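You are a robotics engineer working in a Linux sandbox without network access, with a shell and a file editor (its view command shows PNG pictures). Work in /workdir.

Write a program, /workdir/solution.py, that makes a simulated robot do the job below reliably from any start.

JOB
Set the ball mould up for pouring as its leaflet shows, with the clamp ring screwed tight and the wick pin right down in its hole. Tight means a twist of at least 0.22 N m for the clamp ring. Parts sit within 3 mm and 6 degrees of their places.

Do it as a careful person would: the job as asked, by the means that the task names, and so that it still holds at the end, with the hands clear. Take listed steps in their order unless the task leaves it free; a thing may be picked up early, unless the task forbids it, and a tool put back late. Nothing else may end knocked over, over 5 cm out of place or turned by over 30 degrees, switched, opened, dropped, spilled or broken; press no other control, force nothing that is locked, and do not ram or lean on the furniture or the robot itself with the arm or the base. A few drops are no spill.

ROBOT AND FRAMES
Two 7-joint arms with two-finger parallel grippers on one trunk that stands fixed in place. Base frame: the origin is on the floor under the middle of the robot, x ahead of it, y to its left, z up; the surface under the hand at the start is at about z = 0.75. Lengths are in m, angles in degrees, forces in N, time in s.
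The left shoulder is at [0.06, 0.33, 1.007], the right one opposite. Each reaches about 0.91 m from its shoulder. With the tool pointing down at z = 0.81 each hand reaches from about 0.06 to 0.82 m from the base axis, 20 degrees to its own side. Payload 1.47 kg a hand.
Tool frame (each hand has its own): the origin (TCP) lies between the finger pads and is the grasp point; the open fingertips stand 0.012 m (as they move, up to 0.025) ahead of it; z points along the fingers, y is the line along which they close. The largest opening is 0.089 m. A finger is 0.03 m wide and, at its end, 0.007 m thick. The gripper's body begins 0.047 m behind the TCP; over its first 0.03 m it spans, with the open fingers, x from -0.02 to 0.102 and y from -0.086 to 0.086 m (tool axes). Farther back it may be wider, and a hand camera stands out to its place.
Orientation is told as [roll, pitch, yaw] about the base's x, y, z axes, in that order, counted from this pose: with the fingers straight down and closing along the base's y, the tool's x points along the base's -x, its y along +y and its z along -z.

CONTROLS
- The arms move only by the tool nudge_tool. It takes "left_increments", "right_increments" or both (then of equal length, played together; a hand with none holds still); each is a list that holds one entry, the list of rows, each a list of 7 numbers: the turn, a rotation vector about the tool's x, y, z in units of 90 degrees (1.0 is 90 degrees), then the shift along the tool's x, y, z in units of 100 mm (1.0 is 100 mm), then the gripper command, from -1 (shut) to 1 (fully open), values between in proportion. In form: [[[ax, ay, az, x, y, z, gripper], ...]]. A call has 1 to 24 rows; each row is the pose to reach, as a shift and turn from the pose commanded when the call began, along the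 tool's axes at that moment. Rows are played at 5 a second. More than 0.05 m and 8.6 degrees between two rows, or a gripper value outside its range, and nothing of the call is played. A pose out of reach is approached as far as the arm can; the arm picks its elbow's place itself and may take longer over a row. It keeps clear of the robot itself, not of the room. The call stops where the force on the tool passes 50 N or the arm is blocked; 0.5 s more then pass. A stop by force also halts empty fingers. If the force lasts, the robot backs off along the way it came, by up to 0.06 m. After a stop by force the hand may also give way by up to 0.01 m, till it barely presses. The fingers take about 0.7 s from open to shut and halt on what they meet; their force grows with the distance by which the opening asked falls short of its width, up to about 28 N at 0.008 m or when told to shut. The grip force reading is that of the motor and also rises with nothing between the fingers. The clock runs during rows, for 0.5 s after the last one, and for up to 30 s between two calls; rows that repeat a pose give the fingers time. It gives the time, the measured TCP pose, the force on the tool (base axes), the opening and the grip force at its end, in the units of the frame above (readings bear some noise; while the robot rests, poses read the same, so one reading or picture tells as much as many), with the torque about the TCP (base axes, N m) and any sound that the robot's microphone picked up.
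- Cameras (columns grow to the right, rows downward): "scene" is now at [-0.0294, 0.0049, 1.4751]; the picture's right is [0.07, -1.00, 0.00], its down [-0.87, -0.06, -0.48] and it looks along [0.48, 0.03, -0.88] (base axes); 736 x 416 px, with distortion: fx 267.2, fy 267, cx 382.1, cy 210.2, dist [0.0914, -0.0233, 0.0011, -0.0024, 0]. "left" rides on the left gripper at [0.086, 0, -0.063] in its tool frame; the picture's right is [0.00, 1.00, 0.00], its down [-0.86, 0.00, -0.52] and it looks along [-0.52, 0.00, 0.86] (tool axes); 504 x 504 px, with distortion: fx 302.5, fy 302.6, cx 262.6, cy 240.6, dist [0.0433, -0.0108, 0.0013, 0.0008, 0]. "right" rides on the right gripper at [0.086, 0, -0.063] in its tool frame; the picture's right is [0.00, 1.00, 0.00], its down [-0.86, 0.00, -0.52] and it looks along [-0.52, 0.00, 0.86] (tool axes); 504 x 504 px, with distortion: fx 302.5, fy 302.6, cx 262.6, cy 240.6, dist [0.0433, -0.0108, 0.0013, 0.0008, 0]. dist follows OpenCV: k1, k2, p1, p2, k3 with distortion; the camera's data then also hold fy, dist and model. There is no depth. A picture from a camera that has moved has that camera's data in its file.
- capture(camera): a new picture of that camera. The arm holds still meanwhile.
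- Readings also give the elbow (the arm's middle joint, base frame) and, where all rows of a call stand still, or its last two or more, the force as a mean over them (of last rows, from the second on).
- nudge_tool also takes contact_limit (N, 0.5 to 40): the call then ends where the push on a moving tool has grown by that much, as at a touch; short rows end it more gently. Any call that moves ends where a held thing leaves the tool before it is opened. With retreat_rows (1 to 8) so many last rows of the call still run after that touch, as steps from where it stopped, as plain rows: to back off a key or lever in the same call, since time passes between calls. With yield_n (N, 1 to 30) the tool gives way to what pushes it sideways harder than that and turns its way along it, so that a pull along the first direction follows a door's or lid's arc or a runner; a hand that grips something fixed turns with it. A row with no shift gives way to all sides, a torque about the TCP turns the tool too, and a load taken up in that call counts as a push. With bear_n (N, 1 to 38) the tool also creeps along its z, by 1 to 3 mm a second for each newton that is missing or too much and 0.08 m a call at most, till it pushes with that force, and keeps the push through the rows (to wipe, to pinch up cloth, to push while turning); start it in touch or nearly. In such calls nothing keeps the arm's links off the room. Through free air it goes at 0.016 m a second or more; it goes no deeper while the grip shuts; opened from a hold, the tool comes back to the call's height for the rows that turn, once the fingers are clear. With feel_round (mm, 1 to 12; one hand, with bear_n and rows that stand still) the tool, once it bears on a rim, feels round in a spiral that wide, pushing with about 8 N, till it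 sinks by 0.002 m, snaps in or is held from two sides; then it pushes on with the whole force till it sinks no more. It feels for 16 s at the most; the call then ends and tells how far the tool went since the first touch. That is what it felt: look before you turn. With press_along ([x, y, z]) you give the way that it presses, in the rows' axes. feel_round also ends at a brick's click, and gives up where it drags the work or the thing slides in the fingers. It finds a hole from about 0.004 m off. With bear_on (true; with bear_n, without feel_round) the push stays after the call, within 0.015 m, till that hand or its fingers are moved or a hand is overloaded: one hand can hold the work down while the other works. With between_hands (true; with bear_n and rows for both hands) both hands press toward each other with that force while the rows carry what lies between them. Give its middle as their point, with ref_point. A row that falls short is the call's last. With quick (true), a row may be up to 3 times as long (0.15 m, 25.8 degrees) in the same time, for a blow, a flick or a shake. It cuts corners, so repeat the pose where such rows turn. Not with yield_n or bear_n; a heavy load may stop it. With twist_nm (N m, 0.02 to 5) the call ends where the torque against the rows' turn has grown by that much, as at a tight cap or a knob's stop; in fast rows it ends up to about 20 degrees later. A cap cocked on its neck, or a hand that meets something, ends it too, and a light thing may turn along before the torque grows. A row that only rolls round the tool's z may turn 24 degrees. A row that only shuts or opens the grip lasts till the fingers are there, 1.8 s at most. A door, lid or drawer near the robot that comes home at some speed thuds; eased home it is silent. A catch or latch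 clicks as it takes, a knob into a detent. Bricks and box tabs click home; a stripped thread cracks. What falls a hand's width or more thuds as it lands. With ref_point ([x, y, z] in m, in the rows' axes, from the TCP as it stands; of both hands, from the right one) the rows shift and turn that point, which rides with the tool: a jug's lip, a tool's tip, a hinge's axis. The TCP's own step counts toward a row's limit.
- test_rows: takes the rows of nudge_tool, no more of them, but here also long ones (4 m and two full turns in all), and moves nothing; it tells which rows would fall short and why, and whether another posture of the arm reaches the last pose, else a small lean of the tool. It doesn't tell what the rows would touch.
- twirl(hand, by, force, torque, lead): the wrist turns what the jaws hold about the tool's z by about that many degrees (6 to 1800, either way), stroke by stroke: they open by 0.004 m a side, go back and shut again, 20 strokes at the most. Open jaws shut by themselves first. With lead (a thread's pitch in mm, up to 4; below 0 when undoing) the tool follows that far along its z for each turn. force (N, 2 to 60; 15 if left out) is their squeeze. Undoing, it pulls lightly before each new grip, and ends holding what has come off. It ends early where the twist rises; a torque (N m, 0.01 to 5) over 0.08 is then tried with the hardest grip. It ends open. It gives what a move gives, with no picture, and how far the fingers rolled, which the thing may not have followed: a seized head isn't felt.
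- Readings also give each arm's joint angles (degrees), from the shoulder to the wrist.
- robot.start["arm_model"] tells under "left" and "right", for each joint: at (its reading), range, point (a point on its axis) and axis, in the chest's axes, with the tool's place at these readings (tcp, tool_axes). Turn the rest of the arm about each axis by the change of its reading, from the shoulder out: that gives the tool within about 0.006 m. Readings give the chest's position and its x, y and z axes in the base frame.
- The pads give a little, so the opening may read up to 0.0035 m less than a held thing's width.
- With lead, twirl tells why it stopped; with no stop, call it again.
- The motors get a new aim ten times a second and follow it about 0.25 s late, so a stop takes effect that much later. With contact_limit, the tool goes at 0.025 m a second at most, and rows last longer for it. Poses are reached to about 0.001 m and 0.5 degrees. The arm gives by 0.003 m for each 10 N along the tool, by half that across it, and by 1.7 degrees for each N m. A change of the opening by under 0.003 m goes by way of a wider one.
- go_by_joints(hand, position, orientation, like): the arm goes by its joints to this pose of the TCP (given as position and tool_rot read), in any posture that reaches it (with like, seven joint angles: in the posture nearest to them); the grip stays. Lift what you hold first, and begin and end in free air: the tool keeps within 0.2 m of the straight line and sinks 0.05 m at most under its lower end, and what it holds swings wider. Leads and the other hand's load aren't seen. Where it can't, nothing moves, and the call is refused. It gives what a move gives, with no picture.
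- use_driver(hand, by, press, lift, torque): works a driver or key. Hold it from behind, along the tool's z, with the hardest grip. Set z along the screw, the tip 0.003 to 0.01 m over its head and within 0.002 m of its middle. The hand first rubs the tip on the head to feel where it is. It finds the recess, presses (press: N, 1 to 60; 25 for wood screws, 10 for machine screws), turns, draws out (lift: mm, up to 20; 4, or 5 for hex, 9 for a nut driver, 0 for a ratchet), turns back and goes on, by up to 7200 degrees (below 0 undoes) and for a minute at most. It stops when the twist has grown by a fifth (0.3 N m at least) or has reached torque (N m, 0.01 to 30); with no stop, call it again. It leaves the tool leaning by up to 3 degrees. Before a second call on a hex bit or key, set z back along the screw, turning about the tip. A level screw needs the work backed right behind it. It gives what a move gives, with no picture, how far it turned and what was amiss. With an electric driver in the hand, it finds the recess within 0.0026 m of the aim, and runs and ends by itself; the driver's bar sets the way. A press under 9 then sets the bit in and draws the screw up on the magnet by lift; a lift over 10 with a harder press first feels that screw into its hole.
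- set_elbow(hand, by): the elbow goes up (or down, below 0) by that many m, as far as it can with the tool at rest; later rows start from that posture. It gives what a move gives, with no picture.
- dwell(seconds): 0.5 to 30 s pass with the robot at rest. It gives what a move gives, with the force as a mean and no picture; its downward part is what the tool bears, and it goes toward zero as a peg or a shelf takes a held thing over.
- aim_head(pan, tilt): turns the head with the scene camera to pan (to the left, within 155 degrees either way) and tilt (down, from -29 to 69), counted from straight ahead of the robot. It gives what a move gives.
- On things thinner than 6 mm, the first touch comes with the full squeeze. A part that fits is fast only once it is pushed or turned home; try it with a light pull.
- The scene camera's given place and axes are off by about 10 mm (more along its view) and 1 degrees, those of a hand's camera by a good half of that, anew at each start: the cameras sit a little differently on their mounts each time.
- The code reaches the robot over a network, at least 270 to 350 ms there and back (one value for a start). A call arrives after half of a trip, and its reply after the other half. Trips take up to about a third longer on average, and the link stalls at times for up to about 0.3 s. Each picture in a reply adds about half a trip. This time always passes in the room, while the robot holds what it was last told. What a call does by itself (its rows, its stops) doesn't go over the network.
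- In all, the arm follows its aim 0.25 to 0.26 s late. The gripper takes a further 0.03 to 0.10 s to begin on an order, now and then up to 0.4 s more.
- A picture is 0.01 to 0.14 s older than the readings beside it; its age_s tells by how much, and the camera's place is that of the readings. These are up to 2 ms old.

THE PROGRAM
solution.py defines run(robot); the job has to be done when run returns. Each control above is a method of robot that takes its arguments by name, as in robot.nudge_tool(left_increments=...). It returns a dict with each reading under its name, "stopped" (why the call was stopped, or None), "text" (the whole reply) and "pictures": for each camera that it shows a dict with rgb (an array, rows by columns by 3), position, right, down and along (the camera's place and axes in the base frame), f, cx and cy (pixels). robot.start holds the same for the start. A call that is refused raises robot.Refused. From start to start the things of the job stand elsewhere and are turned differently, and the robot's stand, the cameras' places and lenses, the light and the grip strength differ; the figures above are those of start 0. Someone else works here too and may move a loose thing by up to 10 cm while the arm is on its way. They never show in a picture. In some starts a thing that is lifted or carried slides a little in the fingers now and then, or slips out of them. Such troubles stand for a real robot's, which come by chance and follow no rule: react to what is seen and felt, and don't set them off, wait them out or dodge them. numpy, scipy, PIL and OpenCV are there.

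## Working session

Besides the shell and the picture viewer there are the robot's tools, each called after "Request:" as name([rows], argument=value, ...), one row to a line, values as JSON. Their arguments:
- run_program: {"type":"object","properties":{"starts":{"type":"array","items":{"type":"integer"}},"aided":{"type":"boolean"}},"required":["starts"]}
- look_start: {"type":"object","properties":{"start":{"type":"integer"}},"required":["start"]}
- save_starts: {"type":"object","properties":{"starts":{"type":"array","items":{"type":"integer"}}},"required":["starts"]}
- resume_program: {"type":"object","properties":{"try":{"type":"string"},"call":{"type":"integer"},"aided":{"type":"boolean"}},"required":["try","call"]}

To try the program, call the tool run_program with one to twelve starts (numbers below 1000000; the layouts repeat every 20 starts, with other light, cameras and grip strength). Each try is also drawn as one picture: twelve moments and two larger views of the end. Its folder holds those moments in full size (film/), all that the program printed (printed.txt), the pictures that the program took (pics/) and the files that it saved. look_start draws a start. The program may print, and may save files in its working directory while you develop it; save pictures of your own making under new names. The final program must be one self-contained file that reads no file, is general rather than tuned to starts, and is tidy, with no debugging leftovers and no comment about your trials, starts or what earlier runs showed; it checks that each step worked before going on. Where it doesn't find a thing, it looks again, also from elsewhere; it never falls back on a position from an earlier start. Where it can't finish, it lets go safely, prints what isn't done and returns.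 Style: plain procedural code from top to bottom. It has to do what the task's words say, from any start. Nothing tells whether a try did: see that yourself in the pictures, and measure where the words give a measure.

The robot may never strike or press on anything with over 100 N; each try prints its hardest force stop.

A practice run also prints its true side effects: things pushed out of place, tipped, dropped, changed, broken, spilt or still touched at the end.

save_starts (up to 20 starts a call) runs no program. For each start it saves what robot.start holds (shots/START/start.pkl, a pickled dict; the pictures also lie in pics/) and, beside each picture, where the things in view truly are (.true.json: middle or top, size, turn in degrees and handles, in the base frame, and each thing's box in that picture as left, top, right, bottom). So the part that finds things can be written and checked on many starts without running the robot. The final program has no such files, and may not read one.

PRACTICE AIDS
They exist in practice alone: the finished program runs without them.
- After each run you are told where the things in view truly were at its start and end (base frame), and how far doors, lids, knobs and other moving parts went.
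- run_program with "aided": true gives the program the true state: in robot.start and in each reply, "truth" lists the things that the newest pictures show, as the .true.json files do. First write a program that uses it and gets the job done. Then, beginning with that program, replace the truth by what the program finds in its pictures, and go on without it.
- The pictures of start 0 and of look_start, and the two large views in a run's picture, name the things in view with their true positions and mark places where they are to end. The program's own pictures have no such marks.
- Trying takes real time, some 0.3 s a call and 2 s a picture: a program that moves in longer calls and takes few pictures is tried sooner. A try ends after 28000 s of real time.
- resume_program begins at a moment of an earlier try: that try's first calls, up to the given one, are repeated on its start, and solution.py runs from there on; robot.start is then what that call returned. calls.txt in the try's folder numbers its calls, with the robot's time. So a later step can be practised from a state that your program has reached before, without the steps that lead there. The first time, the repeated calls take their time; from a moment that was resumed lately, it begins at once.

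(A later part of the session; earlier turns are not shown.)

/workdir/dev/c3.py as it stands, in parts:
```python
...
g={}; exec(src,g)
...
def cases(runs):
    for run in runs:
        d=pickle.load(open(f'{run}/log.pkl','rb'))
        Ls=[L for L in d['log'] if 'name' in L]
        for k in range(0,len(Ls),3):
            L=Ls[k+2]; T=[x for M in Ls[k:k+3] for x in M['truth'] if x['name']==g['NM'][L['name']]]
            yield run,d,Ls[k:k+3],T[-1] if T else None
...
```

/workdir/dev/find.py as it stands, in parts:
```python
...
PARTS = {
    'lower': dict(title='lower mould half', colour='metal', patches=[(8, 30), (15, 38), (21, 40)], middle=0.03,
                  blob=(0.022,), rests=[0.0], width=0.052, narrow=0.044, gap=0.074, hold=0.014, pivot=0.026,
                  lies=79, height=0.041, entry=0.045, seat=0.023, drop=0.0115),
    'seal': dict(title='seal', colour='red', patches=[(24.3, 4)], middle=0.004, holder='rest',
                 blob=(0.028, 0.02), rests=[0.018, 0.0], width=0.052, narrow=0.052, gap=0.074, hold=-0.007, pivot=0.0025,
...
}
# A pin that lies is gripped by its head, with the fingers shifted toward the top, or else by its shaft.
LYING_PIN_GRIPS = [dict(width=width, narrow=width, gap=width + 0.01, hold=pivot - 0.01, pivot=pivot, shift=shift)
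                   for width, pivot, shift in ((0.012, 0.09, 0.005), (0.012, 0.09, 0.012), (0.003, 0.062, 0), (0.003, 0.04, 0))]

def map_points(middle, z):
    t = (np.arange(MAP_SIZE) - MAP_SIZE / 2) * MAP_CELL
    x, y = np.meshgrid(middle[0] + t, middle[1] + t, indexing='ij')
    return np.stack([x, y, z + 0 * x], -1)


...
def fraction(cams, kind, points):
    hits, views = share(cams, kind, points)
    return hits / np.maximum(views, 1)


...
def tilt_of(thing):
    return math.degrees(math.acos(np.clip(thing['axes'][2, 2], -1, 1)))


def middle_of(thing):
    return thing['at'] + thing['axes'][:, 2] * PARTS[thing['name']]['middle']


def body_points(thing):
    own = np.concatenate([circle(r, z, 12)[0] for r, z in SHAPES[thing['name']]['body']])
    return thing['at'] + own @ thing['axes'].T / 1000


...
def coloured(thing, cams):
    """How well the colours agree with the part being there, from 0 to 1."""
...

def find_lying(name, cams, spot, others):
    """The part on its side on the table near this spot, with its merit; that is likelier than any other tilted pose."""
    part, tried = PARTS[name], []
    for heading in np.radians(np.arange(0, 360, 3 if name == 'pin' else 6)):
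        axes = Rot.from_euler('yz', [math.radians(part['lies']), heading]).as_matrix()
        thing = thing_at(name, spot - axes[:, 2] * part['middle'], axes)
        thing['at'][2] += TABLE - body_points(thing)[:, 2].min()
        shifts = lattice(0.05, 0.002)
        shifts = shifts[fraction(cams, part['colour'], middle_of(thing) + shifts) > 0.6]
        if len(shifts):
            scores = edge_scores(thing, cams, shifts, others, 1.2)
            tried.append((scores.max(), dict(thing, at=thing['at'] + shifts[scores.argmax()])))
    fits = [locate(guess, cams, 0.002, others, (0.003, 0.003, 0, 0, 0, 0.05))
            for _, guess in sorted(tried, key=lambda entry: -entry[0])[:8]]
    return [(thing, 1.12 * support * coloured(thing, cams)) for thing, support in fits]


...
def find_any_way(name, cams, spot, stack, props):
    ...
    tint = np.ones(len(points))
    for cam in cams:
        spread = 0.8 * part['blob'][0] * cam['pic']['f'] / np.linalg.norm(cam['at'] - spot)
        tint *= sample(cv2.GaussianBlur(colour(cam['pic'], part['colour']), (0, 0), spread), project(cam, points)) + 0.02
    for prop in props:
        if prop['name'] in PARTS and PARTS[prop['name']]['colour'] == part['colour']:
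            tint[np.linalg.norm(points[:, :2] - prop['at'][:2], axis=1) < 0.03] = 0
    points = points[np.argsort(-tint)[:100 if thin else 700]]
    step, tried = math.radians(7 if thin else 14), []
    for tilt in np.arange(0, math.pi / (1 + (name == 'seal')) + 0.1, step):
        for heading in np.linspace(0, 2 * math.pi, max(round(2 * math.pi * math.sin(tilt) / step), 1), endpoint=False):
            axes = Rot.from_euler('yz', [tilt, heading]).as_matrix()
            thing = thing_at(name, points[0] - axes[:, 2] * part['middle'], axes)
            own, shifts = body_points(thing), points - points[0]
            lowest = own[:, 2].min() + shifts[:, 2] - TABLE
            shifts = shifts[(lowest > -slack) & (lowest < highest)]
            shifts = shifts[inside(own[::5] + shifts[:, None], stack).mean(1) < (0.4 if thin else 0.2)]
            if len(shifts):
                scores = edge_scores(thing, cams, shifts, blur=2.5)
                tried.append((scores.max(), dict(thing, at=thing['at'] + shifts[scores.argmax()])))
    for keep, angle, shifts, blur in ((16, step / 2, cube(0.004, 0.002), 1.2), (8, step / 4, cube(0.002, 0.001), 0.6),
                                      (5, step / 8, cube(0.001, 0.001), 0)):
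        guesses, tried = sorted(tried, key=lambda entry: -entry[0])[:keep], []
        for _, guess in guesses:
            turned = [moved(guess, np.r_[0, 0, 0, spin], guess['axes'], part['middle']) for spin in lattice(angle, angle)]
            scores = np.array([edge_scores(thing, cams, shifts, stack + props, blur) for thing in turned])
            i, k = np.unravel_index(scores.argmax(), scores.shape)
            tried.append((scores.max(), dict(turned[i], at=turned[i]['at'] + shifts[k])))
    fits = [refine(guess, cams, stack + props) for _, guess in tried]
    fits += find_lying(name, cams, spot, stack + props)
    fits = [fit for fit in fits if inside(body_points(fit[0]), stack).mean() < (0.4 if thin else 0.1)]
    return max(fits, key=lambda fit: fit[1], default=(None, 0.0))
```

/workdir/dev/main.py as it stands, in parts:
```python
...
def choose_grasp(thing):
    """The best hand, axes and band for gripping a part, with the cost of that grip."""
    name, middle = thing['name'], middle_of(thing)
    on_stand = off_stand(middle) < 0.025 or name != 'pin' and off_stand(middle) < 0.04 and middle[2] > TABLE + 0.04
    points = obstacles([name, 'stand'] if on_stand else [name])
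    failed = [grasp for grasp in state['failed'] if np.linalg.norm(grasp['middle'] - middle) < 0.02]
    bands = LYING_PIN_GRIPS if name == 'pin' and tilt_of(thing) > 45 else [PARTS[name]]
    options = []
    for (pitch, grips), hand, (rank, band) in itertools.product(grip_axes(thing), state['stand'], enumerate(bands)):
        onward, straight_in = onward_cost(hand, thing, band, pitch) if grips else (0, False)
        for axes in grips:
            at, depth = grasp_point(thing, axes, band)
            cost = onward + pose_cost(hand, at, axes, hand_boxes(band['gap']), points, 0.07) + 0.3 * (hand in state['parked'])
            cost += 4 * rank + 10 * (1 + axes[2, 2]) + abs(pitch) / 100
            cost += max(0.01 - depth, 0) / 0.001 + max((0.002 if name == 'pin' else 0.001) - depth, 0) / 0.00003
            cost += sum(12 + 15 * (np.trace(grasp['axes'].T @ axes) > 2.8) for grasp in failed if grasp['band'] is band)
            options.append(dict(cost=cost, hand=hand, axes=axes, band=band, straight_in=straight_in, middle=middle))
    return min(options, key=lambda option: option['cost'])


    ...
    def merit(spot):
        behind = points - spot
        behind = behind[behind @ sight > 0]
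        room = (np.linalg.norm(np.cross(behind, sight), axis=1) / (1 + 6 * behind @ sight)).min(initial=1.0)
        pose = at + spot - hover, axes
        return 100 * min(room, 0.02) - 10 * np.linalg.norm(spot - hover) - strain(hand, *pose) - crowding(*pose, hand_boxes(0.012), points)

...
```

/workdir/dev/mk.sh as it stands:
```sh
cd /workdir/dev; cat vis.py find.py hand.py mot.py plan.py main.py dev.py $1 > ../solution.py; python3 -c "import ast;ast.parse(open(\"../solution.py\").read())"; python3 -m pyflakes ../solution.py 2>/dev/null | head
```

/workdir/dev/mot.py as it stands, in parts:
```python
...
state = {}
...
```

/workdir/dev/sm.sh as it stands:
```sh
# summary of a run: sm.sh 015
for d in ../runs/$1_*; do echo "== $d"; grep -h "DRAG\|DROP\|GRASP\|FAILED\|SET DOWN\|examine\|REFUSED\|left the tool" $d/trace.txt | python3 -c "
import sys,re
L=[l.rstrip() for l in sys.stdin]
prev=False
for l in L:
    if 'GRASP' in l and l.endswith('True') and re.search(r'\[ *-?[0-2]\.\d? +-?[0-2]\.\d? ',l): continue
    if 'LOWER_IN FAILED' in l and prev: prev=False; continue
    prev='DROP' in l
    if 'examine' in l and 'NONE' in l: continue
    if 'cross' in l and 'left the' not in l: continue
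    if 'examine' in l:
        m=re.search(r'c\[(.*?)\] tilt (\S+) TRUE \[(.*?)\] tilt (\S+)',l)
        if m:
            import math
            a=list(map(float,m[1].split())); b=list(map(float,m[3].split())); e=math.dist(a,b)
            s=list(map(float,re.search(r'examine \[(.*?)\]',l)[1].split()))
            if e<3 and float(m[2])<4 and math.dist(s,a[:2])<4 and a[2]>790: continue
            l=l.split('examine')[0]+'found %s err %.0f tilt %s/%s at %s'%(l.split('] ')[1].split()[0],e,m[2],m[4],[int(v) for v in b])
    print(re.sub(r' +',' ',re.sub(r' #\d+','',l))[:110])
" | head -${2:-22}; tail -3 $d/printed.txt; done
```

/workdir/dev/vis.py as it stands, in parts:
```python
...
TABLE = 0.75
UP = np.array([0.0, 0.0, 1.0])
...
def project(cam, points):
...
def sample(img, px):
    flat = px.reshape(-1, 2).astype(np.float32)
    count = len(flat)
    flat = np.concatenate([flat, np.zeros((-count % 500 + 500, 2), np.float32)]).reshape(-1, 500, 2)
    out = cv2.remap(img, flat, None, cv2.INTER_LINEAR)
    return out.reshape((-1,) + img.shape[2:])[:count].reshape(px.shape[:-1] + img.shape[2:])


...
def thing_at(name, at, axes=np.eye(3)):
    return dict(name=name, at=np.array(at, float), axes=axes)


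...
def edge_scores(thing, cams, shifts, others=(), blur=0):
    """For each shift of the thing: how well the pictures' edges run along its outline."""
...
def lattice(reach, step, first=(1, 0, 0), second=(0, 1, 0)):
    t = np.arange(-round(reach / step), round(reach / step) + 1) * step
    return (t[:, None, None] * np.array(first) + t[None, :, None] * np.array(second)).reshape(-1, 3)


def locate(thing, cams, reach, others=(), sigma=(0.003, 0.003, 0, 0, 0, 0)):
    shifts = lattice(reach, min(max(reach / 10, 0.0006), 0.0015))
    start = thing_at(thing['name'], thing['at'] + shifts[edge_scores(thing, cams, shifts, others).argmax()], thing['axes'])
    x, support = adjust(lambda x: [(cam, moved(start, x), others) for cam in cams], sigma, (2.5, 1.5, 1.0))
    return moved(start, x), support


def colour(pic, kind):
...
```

```bash
cd /workdir/dev; cut -c1-190 ../runs/021_start22/trace.txt | head -90
```

```text
6 #4   leaflets [(array([605.8,  21.7]), 4), (array([708. , 342.5]), 88)]
6 #5    go_by_joints  left ['make_ready', 'take_turn'] [ 389.9  159.5 1060.2] [0.3, 0.1, 0.0] F [-0.5, -0.4, 0.9] w 88.90 | None  [  48.  -22.  -17.  122.   -6.   79. -146.]
31 #19   cal (array([-10.9,  -1.4,  -1. ,  -3. ,  -0.7,   6.9]), array([460.9,   9.9, 750.2]), 0.8)
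38 #22    go_by_joints  right ['make_ready', 'take_turn'] [ 390.  -159.2 1059.7] [-0.2, 0.2, -0.2] F [0.6, 0.4, 0.0] w 88.60 | None  [  48.  -22.  -16.  122.   -6.   79. -146.]
62 #36   cal (array([ 1.8,  4.6, -3.9,  1.6, -2.1, -1.2]), array([460. ,  10.6, 750.3]), 0.78)
62 #36   leaflets [(array([615.2,  26.9]), 6)]
62 #36     find_upright lower c[528.4 172.2 770.5] tilt 0.0 0.65 TRUE [528. 172. 770.] tilt 0
62 #36     find_upright seal c[414.2 148.4 770.5] tilt 0.0 0.78 TRUE [413. 149. 770.] tilt 0
62 #36     find_upright upper c[354.3  58.5 774. ] tilt 0.0 0.72 TRUE [354.  58. 774.] tilt 0
62 #36     find_upright ring c[ 260.3 -146.   767.5] tilt 0.0 0.72 TRUE [ 260. -146.  767.] tilt 0
62 #36     find_upright pin c[ 387.7 -111.4  807. ] tilt 0.7 0.79 TRUE [ 387. -112.  807.] tilt 1
62 #36 GRASP lower right [ 0.  0. 20.] 0.03 cost 0 True
92 #37   cross True right ['pick', 'transfer', 'assemble'] [528.4 172.2 876. ] [ 3.1 -2.4 -0. ] [-121.  -53.  156.   56.   20.   74. -162.]
95 #38   cross True right ['travel', 'pick', 'transfer'] [ 390. -160. 1060.] [0.8 1.4 1.2] [-112.   25.  147.  122.  -14.   81. -140.]
95 #39    go_by_joints  right ['make_ready', 'travel'] [ 390.6 -160.1 1060. ] [0.1, 0.0, -0.1] F [0.9, 1.0, 0.1] w 88.60 | None  [  48.  -22.  -17.  122.   -6.   79. -147.]
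106 #42   settle lower c[527.7 172.7 770.5] tilt 0.0 0.80 TRUE [528. 172. 770.] tilt 0
109 #44   settle lower c[528.  172.7 770.5] tilt 0.0 0.74 TRUE [528. 172. 770.] tilt 0
113 #46   settle lower c[528.1 172.8 770.5] tilt 0.0 0.60 TRUE [528. 172. 770.] tilt 0
120 #52   REL lower mould half [ 1.3  0.6 15.4] 0 -> [-65.4 -46.7  94.9] 180 w 32.00 ['cross', 'travel', 'see_load']
120 #52    nudge_tool  right ['cross', 'travel'] [508.6 119.4 864.4] [0.1, -0.5, 13.8] F [1.2, -1.1, 0.3] w 32.00 | the held thing left the tool  
123 #52   cross False right ['see_load', 'hover_over', 'lower_in'] [459.9  10.6 845.3] [ 48.2 109.1  19.3] [  52.   38.   -9.   81.    6.   61. -152.]
123 #52   see NONE was lower c[508.3 119.8 849.1] tilt 0.3 TRUE [584.  90. 770.] tilt 180
123 #52   not holding ['lower_in', 'transfer'] 32.00 [508.1 119.7 864.6]  []
123 #52 LOWER_IN FAILED lower 32.00
123 #52   not holding ['transfer', 'assemble'] 32.00 [508.1 119.7 864.6]  []
138 #61     find_upright lower c[583.1  90.3 770.5] tilt 0.0 0.34 TRUE [584.  90. 770.] tilt 180
138 #61     find_any_way lower c[548.  108.8 775.2] tilt 79.0 0.16 TRUE [584.  90. 770.] tilt 180
138 #61   examine [508.2 119.7] NONE TRUE [584.  90. 770.] tilt 180
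169 #67     find_upright lower c[582.7  90.  770.5] tilt 0.0 0.45 TRUE [584.  90. 770.] tilt 180
175 #68   cross False right ['take_turn', 'examine', 'search'] [ 280. -400. 1080.] [-1.9  0.  -5.2] [  25.  -57.  -23.  137.  -19.   96. -146.]
175 #69    go_by_joints  left ['make_ready', 'take_turn'] [ 390.   159.7 1059.8] [0.2, -0.2, 0.2] F [-0.1, -0.5, 0.3] w 88.90 | None  [  47.  -22.  -16.  122.   -6.   79. -146.]
189 #75     find_upright lower c[584.8  88.1 770.5] tilt 0.0 0.33 TRUE [584.  90. 770.] tilt 180
189 #75     find_any_way lower c[585.2  89.3 769.6] tilt 179.1 0.64 TRUE [584.  90. 770.] tilt 180
189 #75   examine [582.7  90. ] lower c[585.2  89.3 769.6] tilt 179.1 TRUE [584.  90. 770.] tilt 180
189 #75 GRASP lower left [  1.1 -37.1 -23.5] 0.03 cost 64 False
222 #78   settle lower c[586.3  88.9 769.6] tilt 179.1 0.73 TRUE [584.  90. 770.] tilt 180
229 #83   settle lower c[586.9  88.5 769.6] tilt 179.1 0.45 TRUE [584.  90. 770.] tilt 180
233 #85   settle lower c[589.9  88.5 769.6] tilt 179.1 0.38 TRUE [584.  90. 770.] tilt 180
240 #91   REL lower mould half [11.3  1.5 23.2] 180 -> [ 75.1  -0.9 101.3] 180 w 31.80 ['cross', 'travel', 'set_down']
240 #91    nudge_tool  left ['cross', 'travel'] [579.   95.6 896. ] [-2.5, -36.0, -19.1] F [-0.6, 0.7, 0.2] w 31.80 | the held thing left the tool  
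243 #91   cross False left ['set_down', 'transfer', 'assemble'] [516.9 122.4 816. ] [ 62.6 -27.2  79.9] [   2.   11.   17.  133.  -34.    1. -147.]
243 #91   not holding ['set_down', 'transfer'] 31.80 [579.6  95.2 895.9]  []
243 #91 SET DOWN lower c[589.1  91.3 886.7] tilt 177.8 TRUE [576.  91. 770.] tilt 180 [-2.5, -36.0, -19.1]
258 #100     find_upright lower c[576.9  90.2 770.5] tilt 0.0 0.32 TRUE [576.  91. 770.] tilt 180
258 #100     find_any_way lower c[582.3  92.1 775.2] tilt 79.0 0.25 TRUE [576.  91. 770.] tilt 180
258 #100   examine [588.9  91. ] NONE TRUE [576.  91. 770.] tilt 180
284 #106     find_upright lower c[576.5  91.1 770.5] tilt 0.0 0.44 TRUE [576.  91. 770.] tilt 180
295 #112     find_upright lower c[576.9  92.8 770.5] tilt 0.0 0.37 TRUE [576.  91. 770.] tilt 180
295 #112     find_any_way lower c[673.4 201.6 775.2] tilt 79.0 0.27 TRUE [576.  91. 770.] tilt 180
295 #112   examine [640.9 243. ] NONE TRUE [576.  91. 770.] tilt 180
327 #118     find_on_stand lower c[457.1   7.4 791.6] tilt 2.5 0.00 TRUE [576.  91. 770.] tilt 180
327 #118     find_any_way lower c[440.  -11.6 770.1] tilt 74.4 0.01 TRUE [576.  91. 770.] tilt 180
327 #118   examine [460.   10.6] NONE TRUE [576.  91. 770.] tilt 180
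356 #126     find_upright lower c[576.6  92.1 770.5] tilt 0.0 0.33 TRUE [576.  91. 770.] tilt 180
361 #127   cross False left ['take_turn', 'examine', 'search'] [ 280.  400. 1080.] [-0.4 -0.9 -4.7] [  18.  -54.  -20.  137.  -16.   95. -150.]
361 #128    go_by_joints  right ['make_ready', 'take_turn'] [ 389.9 -160.5 1059.6] [-0.1, 0.1, 0.0] F [0.1, 0.2, 0.8] w 88.80 | None  [  46.  -22.  -16.  122.   -6.   79. -147.]
374 #134     find_upright lower c[576.1  91.  770.5] tilt 0.0 0.39 TRUE [576.  91. 770.] tilt 180
374 #134     find_any_way lower c[642.7 -44.1 775.9] tilt 152.2 0.33 TRUE [576.  91. 770.] tilt 180
374 #134   examine [624.  -61.4] NONE TRUE [576.  91. 770.] tilt 180
397 #136    go_by_joints  left ['make_ready', 'take_turn'] [ 390.   161.  1059.8] [0.0, 0.0, -0.1] F [0.0, -0.2, -0.3] w 88.70 | None  [  47.  -22.  -16.  122.   -6.   79. -147.]
409 #142     find_upright lower c[576.6  92.  770.5] tilt 0.0 0.34 TRUE [576.  91. 770.] tilt 180
409 #142     find_any_way lower c[617.  214.9 768.7] tilt 120.9 0.30 TRUE [576.  91. 770.] tilt 180
409 #142   examine [596.  206.6] NONE TRUE [576.  91. 770.] tilt 180
434 #144    go_by_joints  right ['make_ready', 'take_turn'] [ 390.3 -160.4 1060.1] [0.2, 0.2, -0.2] F [0.2, -0.2, -0.2] w 88.80 | None  [  48.  -22.  -17.  122.   -6.   79. -147.]
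449 #152     find_upright lower c[571.6  89.5 770.5] tilt 0.0 0.41 TRUE [576.  91. 770.] tilt 180
454 #153   cross False right ['take_turn', 'examine', 'search'] [ 280. -400. 1080.] [ 2.3 -2.3 -2.6] [  18.  -53.  -20.  136.  -16.   95. -151.]
454 #154    go_by_joints  left ['make_ready', 'take_turn'] [ 389.9  159.7 1059.9] [0.2, 0.3, 0.2] F [0.0, 0.3, 0.1] w 88.70 | None  [  48.  -22.  -17.  122.   -6.   79. -146.]
465 #160     find_upright lower c[387.6  47.8 770.5] tilt 0.0 0.35 TRUE [576.  91. 770.] tilt 180
465 #160     find_any_way lower c[634.6  86.7 782.7] tilt 148.3 0.26 TRUE [576.  91. 770.] tilt 180
465 #160   examine [588.9  91. ] NONE TRUE [576.  91. 770.] tilt 180
497 #166     find_upright lower c[576.5  91.7 770.5] tilt 0.0 0.40 TRUE [576.  91. 770.] tilt 180
508 #172     find_upright lower c[577.1  92.3 770.5] tilt 0.0 0.38 TRUE [576.  91. 770.] tilt 180
508 #172     find_any_way lower c[679.4 200.6 775.2] tilt 79.0 0.28 TRUE [576.  91. 770.] tilt 180
508 #172   examine [640.9 243. ] NONE TRUE [576.  91. 770.] tilt 180
540 #178     find_on_stand lower c[456.9   7.1 792.4] tilt 2.7 0.00 TRUE [576.  91. 770.] tilt 180
540 #178     find_any_way lower c[439.5 -10.7 768.5] tilt 75.9 0.01 TRUE [576.  91. 770.] tilt 180
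540 #178   examine [460.   10.6] NONE TRUE [576.  91. 770.] tilt 180
564 #181   cross False left ['view_from', 'view_down', 'likely_spots'] [ 261.   290.6 1000.5] [-4.4  0.   0.6] [  56.  -57.  -32.  146.  -19.   96. -141.]
570 #185   cross False left ['view_from', 'view_down', 'likely_spots'] [ 481.    70.6 1000.5] [-4.6 -1.1 -3.8] [ 151.  -27. -108.   96.  -18.   85. -134.]
572 #187    go_by_joints  left ['make_ready', 'travel'] [ 389.7  159.6 1060.2] [-0.1, 0.1, 0.0] F [0.6, -0.3, -0.2] w 88.70 | None  [  47.  -22.  -16.  122.   -6.   79. -147.]
576 #189     find_upright lower c[575.8  91.1 770.5] tilt 0.0 0.38 TRUE [576.  91. 770.] tilt 180
582 #191    go_by_joints  right ['make_ready', 'take_turn'] [ 390.2 -160.8 1060.2] [0.1, 0.0, -0.1] F [-0.5, 0.1, -0.4] w 88.80 | None  [  47.  -22.  -17.  122.   -6.   79. -147.]
595 #197     find_upright lower c[576.   91.2 770.5] tilt 0.0 0.39 TRUE [576.  91. 770.] tilt 180
595 #197     find_any_way lower c[642.4 -44.  777.3] tilt 144.6 0.36 TRUE [576.  91. 770.] tilt 180
595 #197   examine [624.  -61.4] NONE TRUE [576.  91. 770.] tilt 180
617 #198   cross False right ['take_turn', 'examine', 'search'] [ 280. -400. 1080.] [ 1.8  3.3 -1.5] [  52.  -67.  -32.  134.  -31.  107. -126.]
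617 #199    go_by_joints  left ['make_ready', 'take_turn'] [ 390.5  161.4 1060.6] [0.0, -0.1, 0.0] F [0.1, -0.2, -0.4] w 88.70 | None  [  47.  -22.  -16.  122.   -6.   79. -147.]
629 #205     find_upright lower c[576.5  92.  770.5] tilt 0.0 0.36 TRUE [576.  91. 770.] tilt 180
629 #205     find_any_way lower c[621.  217.2 768.4] tilt 119.9 0.27 TRUE [576.  91. 770.] tilt 180
629 #205   examine [596.  206.6] NONE TRUE [576.  91. 770.] tilt 180
```

```bash
cd /workdir/dev; python3 - <<'E'
s=open('find.py').read()
a=s.index('def find_lying'); b=s.index('    step, tried = math.radians(7 if thin')
new='''def fits_on_table(name, cams, spot, others):
    """Fits of the part on its side or upside down on the table near this spot, each with its merit."""
    part, tried = PARTS[name], []
    poses = [(part['lies'], heading) for heading in range(0, 360, 3 if name == 'pin' else 6)]
    for pose in poses + [(180, 0)] * (name not in ('seal', 'pin')):
        axes = Rot.from_euler('yz', pose, degrees=True).as_matrix()
        thing = thing_at(name, spot - axes[:, 2] * part['middle'], axes)
        thing['at'][2] += TABLE - body_points(thing)[:, 2].min()
        shifts = lattice(0.05, 0.002)
        shifts = shifts[may_be(name, middle_of(thing) + shifts, others)]
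        if pose[0] < 180:
            shifts = shifts[fraction(cams, part['colour'], middle_of(thing) + shifts) > 0.6]
        if len(shifts):
            scores = edge_scores(thing, cams, shifts, others, 1.2)
            tried.append((scores.max() + (pose[0] == 180), dict(thing, at=thing['at'] + shifts[scores.argmax()])))
    fits = [locate(guess, cams, 0.002, others, (0.003, 0.003, 0, 0, 0, 0.05)) for guess in best_of(tried, 8)]
    return [(thing, 1.12 * support * coloured(thing, cams)) for thing, support in fits]


def best_of(tried, count):
    return [guess for _, guess in sorted(tried, key=lambda entry: -entry[0])[:count]]


def may_be(name, points, others):
    """Which points are clear of the other parts that have this part's colour."""
    clear = np.ones(points.shape[:-1], bool)
    for other in others:
        if other['name'] in PARTS and PARTS[other['name']]['colour'] == PARTS[name]['colour']:
            clear &= np.linalg.norm(points - middle_of(other), axis=-1) > 0.03
    return clear


def cube(reach, step):
    return (lattice(reach, step) + lattice(reach, step, UP, (0, 0, 0))[::round(2 * reach / step) + 1, None]).reshape(-1, 3)


def tinted_points(name, cams, spot, top, others):
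    """Points over a spot, up to this height, that have the part's colour in all views."""
    part, heights = PARTS[name], np.arange(0.002, top, 0.004)[:, None]
    points = lattice(0.04, 0.004) + heights[:, None] * UP + [*spot[:2], TABLE]
    tint = may_be(name, points, others) * 1.0
    for cam in cams:
        spread = 0.8 * part['blob'][0] * cam['pic']['f'] / np.linalg.norm(cam['at'] - spot)
        tint *= sample(cv2.GaussianBlur(colour(cam['pic'], part['colour']), (0, 0), spread), project(cam, points)) + 0.02
    if name == 'pin':
        return points[tint >= np.sort(tint, None)[-100]]
    best_of_level = tint > np.sort(tint)[:, -120, None]
    return points[best_of_level & (heights < 0.034) | (tint >= np.sort(tint, None)[-600])]


def find_any_way(name, cams, spot, stack, props):
    """The part near this spot, however it lies on the table or leans on the stack or other props, with its merit."""
    part, thin = PARTS[name], name == 'pin'
    slack = 0.009 if thin else 0.004
    near = [prop for prop in stack + props if np.linalg.norm(spot[:2] - prop['at'][:2]) < 0.08]
    highest = slack + max([0.0] + [body_points(prop)[:, 2].max() - TABLE for prop in near])
    points = tinted_points(name, cams, spot, min(highest + (0.1 if thin else 0.034), 0.15), props)
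'''
s=s[:a]+new+s[b:]
s=s.replace("fits += find_lying(name, cams, spot, stack + props)","fits += fits_on_table(name, cams, spot, stack + props)")
s=s.replace('''        guesses, tried = sorted(tried, key=lambda entry: -entry[0])[:keep], []
        for _, guess in guesses:''','''        guesses, tried = best_of(tried, keep), []
        for guess in guesses:''')
a=s.index('# A pin that lies'); b=s.index('def map_points')
s=s[:a]+'''# Grips for parts that are upside down, and for the lying pin: by its head, shifted toward its top, or else by its shaft.
UPSET_GRIPS = {
    name: [dict(width=width, narrow=width, gap=width + (0.01 if name == 'pin' else 0.022), hold=pivot - 0.01, pivot=pivot, shift=shift)
           for width, pivot, shift in grips]
    for name, grips in dict(lower=[(0.044, 0.004, 0)], upper=[(0.052, 0.004, 0)], ring=[(0.06, 0.009, 0)],
                            pin=[(0.012, 0.09, 0.005), (0.012, 0.09, 0.012), (0.003, 0.062, 0), (0.003, 0.04, 0)]).items()}


'''+s[b:]
open('find.py','w').write(s)
s=open('main.py').read()
s=s.replace("bands = LYING_PIN_GRIPS if name == 'pin' and tilt_of(thing) > 45 else [PARTS[name]]","bands = UPSET_GRIPS[name] if tilt_of(thing) > (45 if name == 'pin' else 135) and name != 'seal' else [PARTS[name]]")
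open('main.py','w').write(s)
E
sed -n '/^def find_any_way/,$p' find.py; cat > c4.py <<'E'
from c3 import *
sel=sys.argv[1].split(',')
seen=set(); n=0; bad=0; tt=0
for run,d,Ls,T in cases(sorted(glob.glob('../runs/01[4-9]_*')+glob.glob('../runs/02[1-9]_*'))):
    L=Ls[2]; name=L['name']
    if name not in sel or not T: continue
    c=np.array(T['centre'])
    dist=np.linalg.norm(c[:2]-L['spot'][:2])
    if dist>(0.06 if name=='pin' else 0.045): continue
    if (T['tilt']<4 or name=='seal' and T['tilt']>176) and (np.linalg.norm(c[:2]-d['state']['middle'][:2])<0.004 or name!='seal'): continue
    key=(run,name,tuple(np.round(c,2)))
    if key in seen: continue
    seen.add(key)
    g['state'].update(d['state'],reading={'time_s':0},failed=[],fitted=L['fitted'])
    if run.endswith('019_start14') and name=='lower': g['state']['parts']={'upper':g['thing_at']('upper',[0.434,-0.154,0.75])}
    cams=[g['camera'](L['pic'],L['mount']) for L in Ls]
    t0=time.time()
    t,m=g['find_any_way'](name,cams,L['spot'],g['stack_at'](g['state']['stand'][L['hand']]),g['state']['holders']*(name=='pin' or name=='seal')+g['neighbours'](name,cams,L['spot']))
    t0=time.time()-t0; tt+=t0
    e=np.linalg.norm(t['at']+t['axes'][:,2]*g['PARTS'][name]['height']/2-c)*1e3 if t else 999
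    ok=e<5 and m>(0.42 if name=='pin' else 0.54); n+=1; bad+=not ok
    if not ok or len(sys.argv)>2: print(run[8:],L['t'],name,'d%.0f'%(dist*1e3),'tilt',T['tilt'],'z',c[2],'->','%.0f'%g['tilt_of'](t) if t else None,'err %.0f merit %.2f t %.1f'%(e,m,t0),'' if ok else 'BAD',flush=True)
print(n,'cases',bad,'bad, time',tt/n)
E
(python3 c4.py lower v > /tmp/a1.txt & python3 c4.py upper,ring,seal v > /tmp/a2.txt; wait); cat /tmp/a1.txt /tmp/a2.txt
```

```text
def find_any_way(name, cams, spot, stack, props):
    """The part near this spot, however it lies on the table or leans on the stack or other props, with its merit."""
    part, thin = PARTS[name], name == 'pin'
    slack = 0.009 if thin else 0.004
    near = [prop for prop in stack + props if np.linalg.norm(spot[:2] - prop['at'][:2]) < 0.08]
    highest = slack + max([0.0] + [body_points(prop)[:, 2].max() - TABLE for prop in near])
    points = tinted_points(name, cams, spot, min(highest + (0.1 if thin else 0.034), 0.15), props)
    step, tried = math.radians(7 if thin else 14), []
    for tilt in np.arange(0, math.pi / (1 + (name == 'seal')) + 0.1, step):
        for heading in np.linspace(0, 2 * math.pi, max(round(2 * math.pi * math.sin(tilt) / step), 1), endpoint=False):
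            axes = Rot.from_euler('yz', [tilt, heading]).as_matrix()
            thing = thing_at(name, points[0] - axes[:, 2] * part['middle'], axes)
            own, shifts = body_points(thing), points - points[0]
            lowest = own[:, 2].min() + shifts[:, 2] - TABLE
            shifts = shifts[(lowest > -slack) & (lowest < highest)]
            shifts = shifts[inside(own[::5] + shifts[:, None], stack).mean(1) < (0.4 if thin else 0.2)]
            if len(shifts):
                scores = edge_scores(thing, cams, shifts, blur=2.5)
                tried.append((scores.max(), dict(thing, at=thing['at'] + shifts[scores.argmax()])))
    for keep, angle, shifts, blur in ((16, step / 2, cube(0.004, 0.002), 1.2), (8, step / 4, cube(0.002, 0.001), 0.6),
                                      (5, step / 8, cube(0.001, 0.001), 0)):
        guesses, tried = best_of(tried, keep), []
        for guess in guesses:
            turned = [moved(guess, np.r_[0, 0, 0, spin], guess['axes'], part['middle']) for spin in lattice(angle, angle)]
            scores = np.array([edge_scores(thing, cams, shifts, stack + props, blur) for thing in turned])
            i, k = np.unravel_index(scores.argmax(), scores.shape)
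            tried.append((scores.max(), dict(turned[i], at=turned[i]['at'] + shifts[k])))
    fits = [refine(guess, cams, stack + props) for _, guess in tried]
    fits += fits_on_table(name, cams, spot, stack + props)
    fits = [fit for fit in fits if inside(body_points(fit[0]), stack).mean() < (0.4 if thin else 0.1)]
    return max(fits, key=lambda fit: fit[1], default=(None, 0.0))
017_start11 154.7 lower d4 tilt 18 z 0.807 -> 18 err 1 merit 0.74 t 23.4 
018_start10 189.9 lower d13 tilt 79 z 0.775 -> 79 err 1 merit 0.74 t 20.5 
018_start13 220.1 lower d10 tilt 79 z 0.775 -> 79 err 1 merit 0.85 t 29.1 
019_start10 213.4 lower d2 tilt 180 z 0.77 -> 180 err 1 merit 0.64 t 21.0 
019_start10 283.6 lower d16 tilt 79 z 0.775 -> 79 err 2 merit 0.84 t 22.3 
019_start14 182.5 lower d3 tilt 166 z 0.775 -> 167 err 0 merit 0.70 t 24.3 
019_start14 676.2 lower d16 tilt 79 z 0.775 -> 79 err 1 merit 0.80 t 22.5 
019_start16 224.1 lower d2 tilt 180 z 0.77 -> 180 err 1 merit 0.69 t 22.5 
019_start16 298.8 lower d17 tilt 79 z 0.774 -> 79 err 2 merit 0.78 t 24.0 
021_start22 189.3 lower d1 tilt 180 z 0.77 -> 180 err 1 merit 0.68 t 24.8 
10 cases 0 bad, time 23.42275474071503
014_start3 305.7 seal d21 tilt 90 z 0.776 -> 90 err 1 merit 0.90 t 16.4 
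014_start3 368.8 seal d1 tilt 180 z 0.752 -> 0 err 1 merit 0.93 t 15.9 
014_start7 263.1 seal d0 tilt 0 z 0.752 -> 1 err 2 merit 0.88 t 17.3 
015_start6 274.9 seal d1 tilt 180 z 0.752 -> 0 err 1 merit 0.76 t 15.3 
015_start6 433.4 seal d0 tilt 180 z 0.752 -> 0 err 1 merit 0.81 t 18.0 
015_start9 346.0 seal d0 tilt 180 z 0.752 -> 0 err 1 merit 0.93 t 18.9 
016_start6 207.2 seal d8 tilt 13 z 0.758 -> 13 err 1 merit 0.64 t 19.9 
016_start6 751.6 seal d2 tilt 12 z 0.758 -> 12 err 0 merit 0.68 t 17.5 
016_start6 817.6 seal d2 tilt 0 z 0.752 -> 0 err 1 merit 0.82 t 16.3 
017_start11 468.1 upper d7 tilt 106 z 0.771 -> 106 err 1 merit 0.77 t 22.9 
017_start8 398.1 upper d9 tilt 106 z 0.771 -> 106 err 1 merit 0.78 t 27.3 
017_start8 484.1 upper d7 tilt 105 z 0.77 -> 106 err 1 merit 0.76 t 26.8 
017_start8 696.6 ring d6 tilt 19 z 0.837 -> 19 err 1 merit 0.78 t 28.8 
018_start0 284.5 seal d29 tilt 10 z 0.757 -> 10 err 1 merit 0.79 t 20.0 
018_start0 362.8 seal d1 tilt 0 z 0.752 -> 0 err 2 merit 0.91 t 20.2 
018_start0 452.3 seal d1 tilt 0 z 0.752 -> 0 err 1 merit 0.89 t 21.8 
019_start10 642.8 ring d1 tilt 180 z 0.767 -> 180 err 1 merit 0.71 t 27.0 
019_start10 726.6 ring d15 tilt 90 z 0.78 -> 90 err 1 merit 0.76 t 28.0 
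019_start14 871.9 seal d2 tilt 12 z 0.811 -> 11 err 0 merit 0.73 t 21.4 
019_start14 920.7 seal d0 tilt 0 z 0.752 -> 0 err 1 merit 0.89 t 19.7 
019_start14 1168.0 ring d1 tilt 180 z 0.767 -> 180 err 2 merit 0.75 t 27.0 
019_start14 1261.2 ring d8 tilt 90 z 0.78 -> 90 err 2 merit 0.69 t 28.1 
019_start16 599.9 ring d39 tilt 10 z 0.772 -> 10 err 1 merit 0.76 t 28.9 
23 cases 0 bad, time 21.892352435899816
```

```bash
cd /workdir/dev; grep -n "UPSET_GRIPS\|LYING_PIN\|find_lying\|fits_on_table" *.py | cut -c1-150; cat > c7.py <<'E'
from c3 import *
for run,d,Ls,T in cases(['../runs/021_start22']):
    L=Ls[2]; name=L['name']
    if not T or np.linalg.norm(np.array(T['centre'])[:2]-L['spot'][:2])>0.09: continue
    g['state'].update(d['state'],reading={'time_s':0},failed=[],fitted=L['fitted'])
    cams=[g['camera'](L['pic'],L['mount']) for L in Ls]
    t,m=g['find_any_way'](name,cams,L['spot'],g['stack_at'](g['state']['stand'][L['hand']]),g['neighbours'](name,cams,L['spot']))
    print(L['t'],L['spot'][:2]*1e3,g['ctr'](t),'%.2f'%m,T['centre'],T['tilt'],flush=True)
    if m>0.54:
        r=g['choose_grasp'](t); at,dep=g['grasp_point'](t,r['axes'],r['band']); print('  ',g['OUT'][-1][5:],'depth %.1f'%(dep*1e3),'clear %.1f'%(1e3*g['clearance'](at,r['axes'],g['hand_boxes'](r['band']['gap']),g['obstacles']([name]))))
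E
python3 c7.py
```

```text
c5.py:16:    t,m=max(g['find_lying'](name,cams,L['spot'],g['stack_at'](g['state']['stand'][L['hand']])+g['state']['holders']),key=lambda f:f[1],defaul
c6.py:8:    t,m=max(g['find_lying'](name,cams,L['spot'],g['stack_at'](g['state']['stand'][L['hand']])+g['state']['holders']),key=lambda f:f[1],default
find.py:29:UPSET_GRIPS = {
find.py:239:def fits_on_table(name, cams, spot, others):
find.py:317:    fits += fits_on_table(name, cams, spot, stack + props)
main.py:191:    bands = UPSET_GRIPS[name] if tilt_of(thing) > (45 if name == 'pin' else 135) and name != 'seal' else [PARTS[name]]
137.6 [508.2 119.7] lower c[548.  108.8 775.2] tilt 79.0 0.16 [0.584, 0.09, 0.77] 180
189.3 [582.7  90. ] lower c[585.   89.2 770.5] tilt 180.0 0.68 [0.584, 0.09, 0.77] 180
   GRASP lower left [  0. -36. -20.] 0.00 cost 58 False depth 10.0 clear 4.9
258.1 [588.9  91. ] lower c[577.3  91.3 770.5] tilt 180.0 0.67 [0.576, 0.091, 0.77] 180
   GRASP lower right [  0. -36. -30.] 0.00 cost 56 False depth 10.0 clear 11.1
464.8 [588.9  91. ] lower c[577.4  91.1 770.5] tilt 180.0 0.65 [0.576, 0.091, 0.77] 180
   GRASP lower right [  0. -36. -30.] 0.00 cost 56 False depth 10.0 clear 11.0
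```

```bash
cd /workdir/dev; cat > tq.py <<'E'
def TROUBLE(robot):
    real = globals()['call']
    def g(control, **a):
        r = real(control, **a)
        if control == 'twirl' and r and 'torque' in r:
            h = a['hand']
            def yaws():
                T = robot.capture(camera=h).get('truth', [])
                return [(t['name'][:5], t['yaw']) for t in T if t['name'] in ('clamp ring', 'lower mould half', 'upper mould half')]
            print('tight', yaws())
            for torque in (0.15, 0.22, 0.26, 0.3, 0.35, 0.4, 0.5):
                d = robot.twirl(hand=h, by=90, force=20, torque=torque, lead=2)
                print(' ', torque, d.get('fingers rolled'), str(d['stopped'])[:60], yaws())
            state['reading'] = d
        return r
    globals()['call'] = g
E
sh mk.sh tq.py
```

```text
(no output)
```

Request:
run_program(starts=[22,27], aided=true)

```text
start 22: the program ran to its end; ended at 1239 s after 478 calls; force stops 0; side effects: none; picture: runs/022_start22/film.png
truly, at the start (base frame, m): lower mould half middle [0.528, 0.172, 0.77], turned -151.0 degrees; upper mould half middle [0.354, 0.058, 0.774], turned -167.0 degrees; mould seal middle [0.413, 0.149, 0.77], turned 94.0 degrees; wick pin middle [0.387, -0.112, 0.807], turned 65.0 degrees; clamp ring middle [0.26, -0.146, 0.767], turned -100.0 degrees; wooden star middle [0.36, 0.355, 0.808], turned -90.0 degrees; advent candle middle [0.44, 0.355, 0.808], turned 90.0 degrees; seal rest middle [0.413, 0.149, 0.761], turned 94.0 degrees; star block middle [0.4, 0.355, 0.765], turned -90.0 degrees; pin block middle [0.388, -0.113, 0.767], turned -115.0 degrees; ball mould leaflet middle [0.711, 0.041, 0.883], turned -84.0 degrees; candle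 cup middle [0.31, 0.492, 0.778], turned 90.0 degrees; stepped holder middle [0.47, 0.57, 0.786], turned -90.0 degrees
truly, at the end (base frame, m): upper mould half middle [0.46, 0.011, 0.832], turned -177.0 degrees; wick pin middle [0.461, 0.011, 0.826], turned 79.0 degrees; clamp ring middle [0.46, 0.01, 0.803], turned -93.0 degrees; wooden star middle [0.36, 0.355, 0.808], turned -90.0 degrees; candle cup middle [0.31, 0.492, 0.778], turned 90.0 degrees; advent candle middle [0.44, 0.355, 0.808], turned 90.0 degrees; candle cup middle [0.31, 0.544, 0.778], turned 90.0 degrees; star block middle [0.4, 0.355, 0.765], turned -90.0 degrees; candle cup middle [0.31, 0.596, 0.778], turned 90.0 degrees; cup block middle [0.31, 0.57, 0.761], turned -90.0 degrees; stepped holder middle [0.47, 0.57, 0.786], turned -90.0 degrees; candle cup middle [0.31, 0.648, 0.778], turned 90.0 degrees; seal rest middle [0.413, 0.15, 0.761], turned 95.0 degrees; pin block middle [0.388, -0.113, 0.767], turned -115.0 degrees
tight [('lower', 67.0), ('upper', -177.0), ('clamp', -87.0)]
  0.15 0.0 the twist at the wrist rose to the torque asked for [('lower', 67.0), ('upper', -177.0), ('clamp', -87.0)]
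  0.22 0.0 the twist at the wrist rose to the torque asked for [('lower', 67.0), ('upper', -177.0), ('clamp', -87.0)]
  0.26 0.0 the twist at the wrist rose to the torque asked for [('lower', 67.0), ('upper', -177.0), ('clamp', -89.0)]
  0.3 0.0 the twist at the wrist rose to the torque asked for [('lower', 67.0), ('upper', -177.0), ('clamp', -89.0)]
  0.35 0.0 the twist at the wrist rose to the torque asked for [('lower', 67.0), ('upper', -177.0), ('clamp', -93.0)]
  0.4 0.0 the twist at the wrist rose to the torque asked for [('lower', 67.0), ('upper', -177.0), ('clamp', -92.0)]
  0.5 0.0 the twist at the wrist rose to the torque asked for [('lower', 67.0), ('upper', -177.0), ('clamp', -93.0)]
The mould is set up.

start 27: the program ran to its end; ended at 719 s after 271 calls; force stops 0; side effects: none; picture: runs/022_start27/film.png
truly, at the start (base frame, m): lower mould half middle [0.357, -0.022, 0.77], turned -19.0 degrees; upper mould half middle [0.414, 0.114, 0.774], turned 173.0 degrees; mould seal middle [0.504, 0.076, 0.77], turned 96.0 degrees; wick pin middle [0.501, -0.189, 0.807], turned 84.0 degrees; clamp ring middle [0.334, -0.203, 0.767], turned 21.0 degrees; wooden star middle [0.41, 0.305, 0.808], turned -90.0 degrees; advent candle middle [0.49, 0.305, 0.808], turned 90.0 degrees; seal rest middle [0.504, 0.076, 0.761], turned 96.0 degrees; star block middle [0.45, 0.305, 0.765], turned -90.0 degrees; pin block middle [0.502, -0.19, 0.767], turned -96.0 degrees; ball mould leaflet middle [0.726, 0.036, 0.883], turned -88.0 degrees; candle cup middle [0.36, 0.442, 0.778], turned 90.0 degrees; candle cup middle [0.36, 0.494, 0.778], turned 90.0 degrees; stepped holder middle [0.52, 0.52, 0.786], turned -90.0 degrees; cup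 block middle [0.36, 0.52, 0.761], turned -90.0 degrees
truly, at the end (base frame, m): upper mould half middle [0.51, -0.04, 0.832], turned 163.0 degrees; wick pin middle [0.511, -0.041, 0.826], turned 93.0 degrees; clamp ring middle [0.51, -0.04, 0.803], turned 18.0 degrees; wooden star middle [0.41, 0.305, 0.808], turned -90.0 degrees; candle cup middle [0.36, 0.442, 0.778], turned 90.0 degrees; candle cup middle [0.36, 0.494, 0.778], turned 90.0 degrees; candle cup middle [0.36, 0.546, 0.778], turned 90.0 degrees; cup block middle [0.36, 0.52, 0.761], turned -90.0 degrees; advent candle middle [0.49, 0.305, 0.808], turned 90.0 degrees; star block middle [0.45, 0.305, 0.765], turned -90.0 degrees; candle cup middle [0.36, 0.598, 0.778], turned 90.0 degrees; stepped holder middle [0.52, 0.52, 0.786], turned -90.0 degrees; pin block middle [0.502, -0.19, 0.767], turned -96.0 degrees
tight [('lower', 38.0), ('upper', 163.0), ('clamp', 23.0)]
  0.15 0.0 the twist at the wrist rose to the torque asked for [('lower', 38.0), ('upper', 163.0), ('clamp', 24.0)]
  0.22 0.0 the twist at the wrist rose to the torque asked for [('lower', 38.0), ('upper', 163.0), ('clamp', 24.0)]
  0.26 0.0 the twist at the wrist rose to the torque asked for [('lower', 38.0), ('upper', 163.0), ('clamp', 22.0)]
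  0.3 0.0 the twist at the wrist rose to the torque asked for [('lower', 38.0), ('upper', 163.0), ('clamp', 21.0)]
  0.35 0.0 the twist at the wrist rose to the torque asked for [('lower', 38.0), ('upper', 163.0), ('clamp', 19.0)]
  0.4 0.0 the twist at the wrist rose to the torque asked for [('lower', 38.0), ('upper', 163.0), ('clamp', 19.0)]
  0.5 1.0 the twist at the wrist rose to the torque asked for [('lower', 38.0), ('upper', 163.0), ('clamp', 18.0)]
The mould is set up.
```

```bash
cd /workdir/dev; sh sm.sh 022 30 | grep -v "^  0\|^tight"
```

```text
== ../runs/022_start22
123 nudge_tool right ['cross', 'travel'] [488. 73.7 863.1] [0.4, -0.1, 8.0] F [1.3, -0.7, 0.2] w 32.00 | the h
126 LOWER_IN FAILED lower 32.00
189 found lower err 2 tilt 79.0/79 at [521, 202, 775]
189 GRASP lower right [ 9.8 0.2 -89.1] 0.03 cost 20 False
244 SET DOWN lower c[499.6 -89.2 776.8] tilt 24.4 TRUE [500. -89. 777.] tilt 22 [0.1, 54.8, -51.3]
260 found lower err 1 tilt 0.0/0 at [502, -95, 770]
313 nudge_tool right ['cross', 'travel'] [460.5 11.5 862.3] [0.0, 0.2, 0.2] F [-0.3, -1.2, 0.0] w 32.30 | the 
319 LOWER_IN FAILED lower 32.30
334 found lower err 1 tilt 45.1/45 at [459, 12, 810]
334 GRASP lower right [ -7.1 0.4 -57.8] 0.03 cost 16 False
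390 SET DOWN lower c[501.1 -87.6 770.5] tilt 0.2 TRUE [501. -88. 771.] tilt 0 [-0.3, 45.1, -51.2]
406 found lower err 1 tilt 0.0/0 at [501, -88, 770]
553 LOWER_IN FAILED seal 49.20
559 SET DOWN seal c[520. 111.6 767.2] tilt 0.3 TRUE [516. 118. 780.] tilt 7 [0.0, -6.8, -56.2]
582 found seal err 2 tilt 0.0/0 at [516, 115, 752]
646 nudge_tool right ['cross', 'travel'] [476.2 39. 869.9] [0.2, -0.2, -15.9] F [-0.1, -0.6, 0.8] w 39.50 | th
650 LOWER_IN FAILED seal 39.50
729 found seal err 1 tilt 0.0/0 at [507, 95, 752]
The mould is set up.
== ../runs/022_start27
107 PICK FAILED lower (74, 74, 88)
150 found lower err 1 tilt 0.0/0 at [339, -117, 770]
The mould is set up.
```

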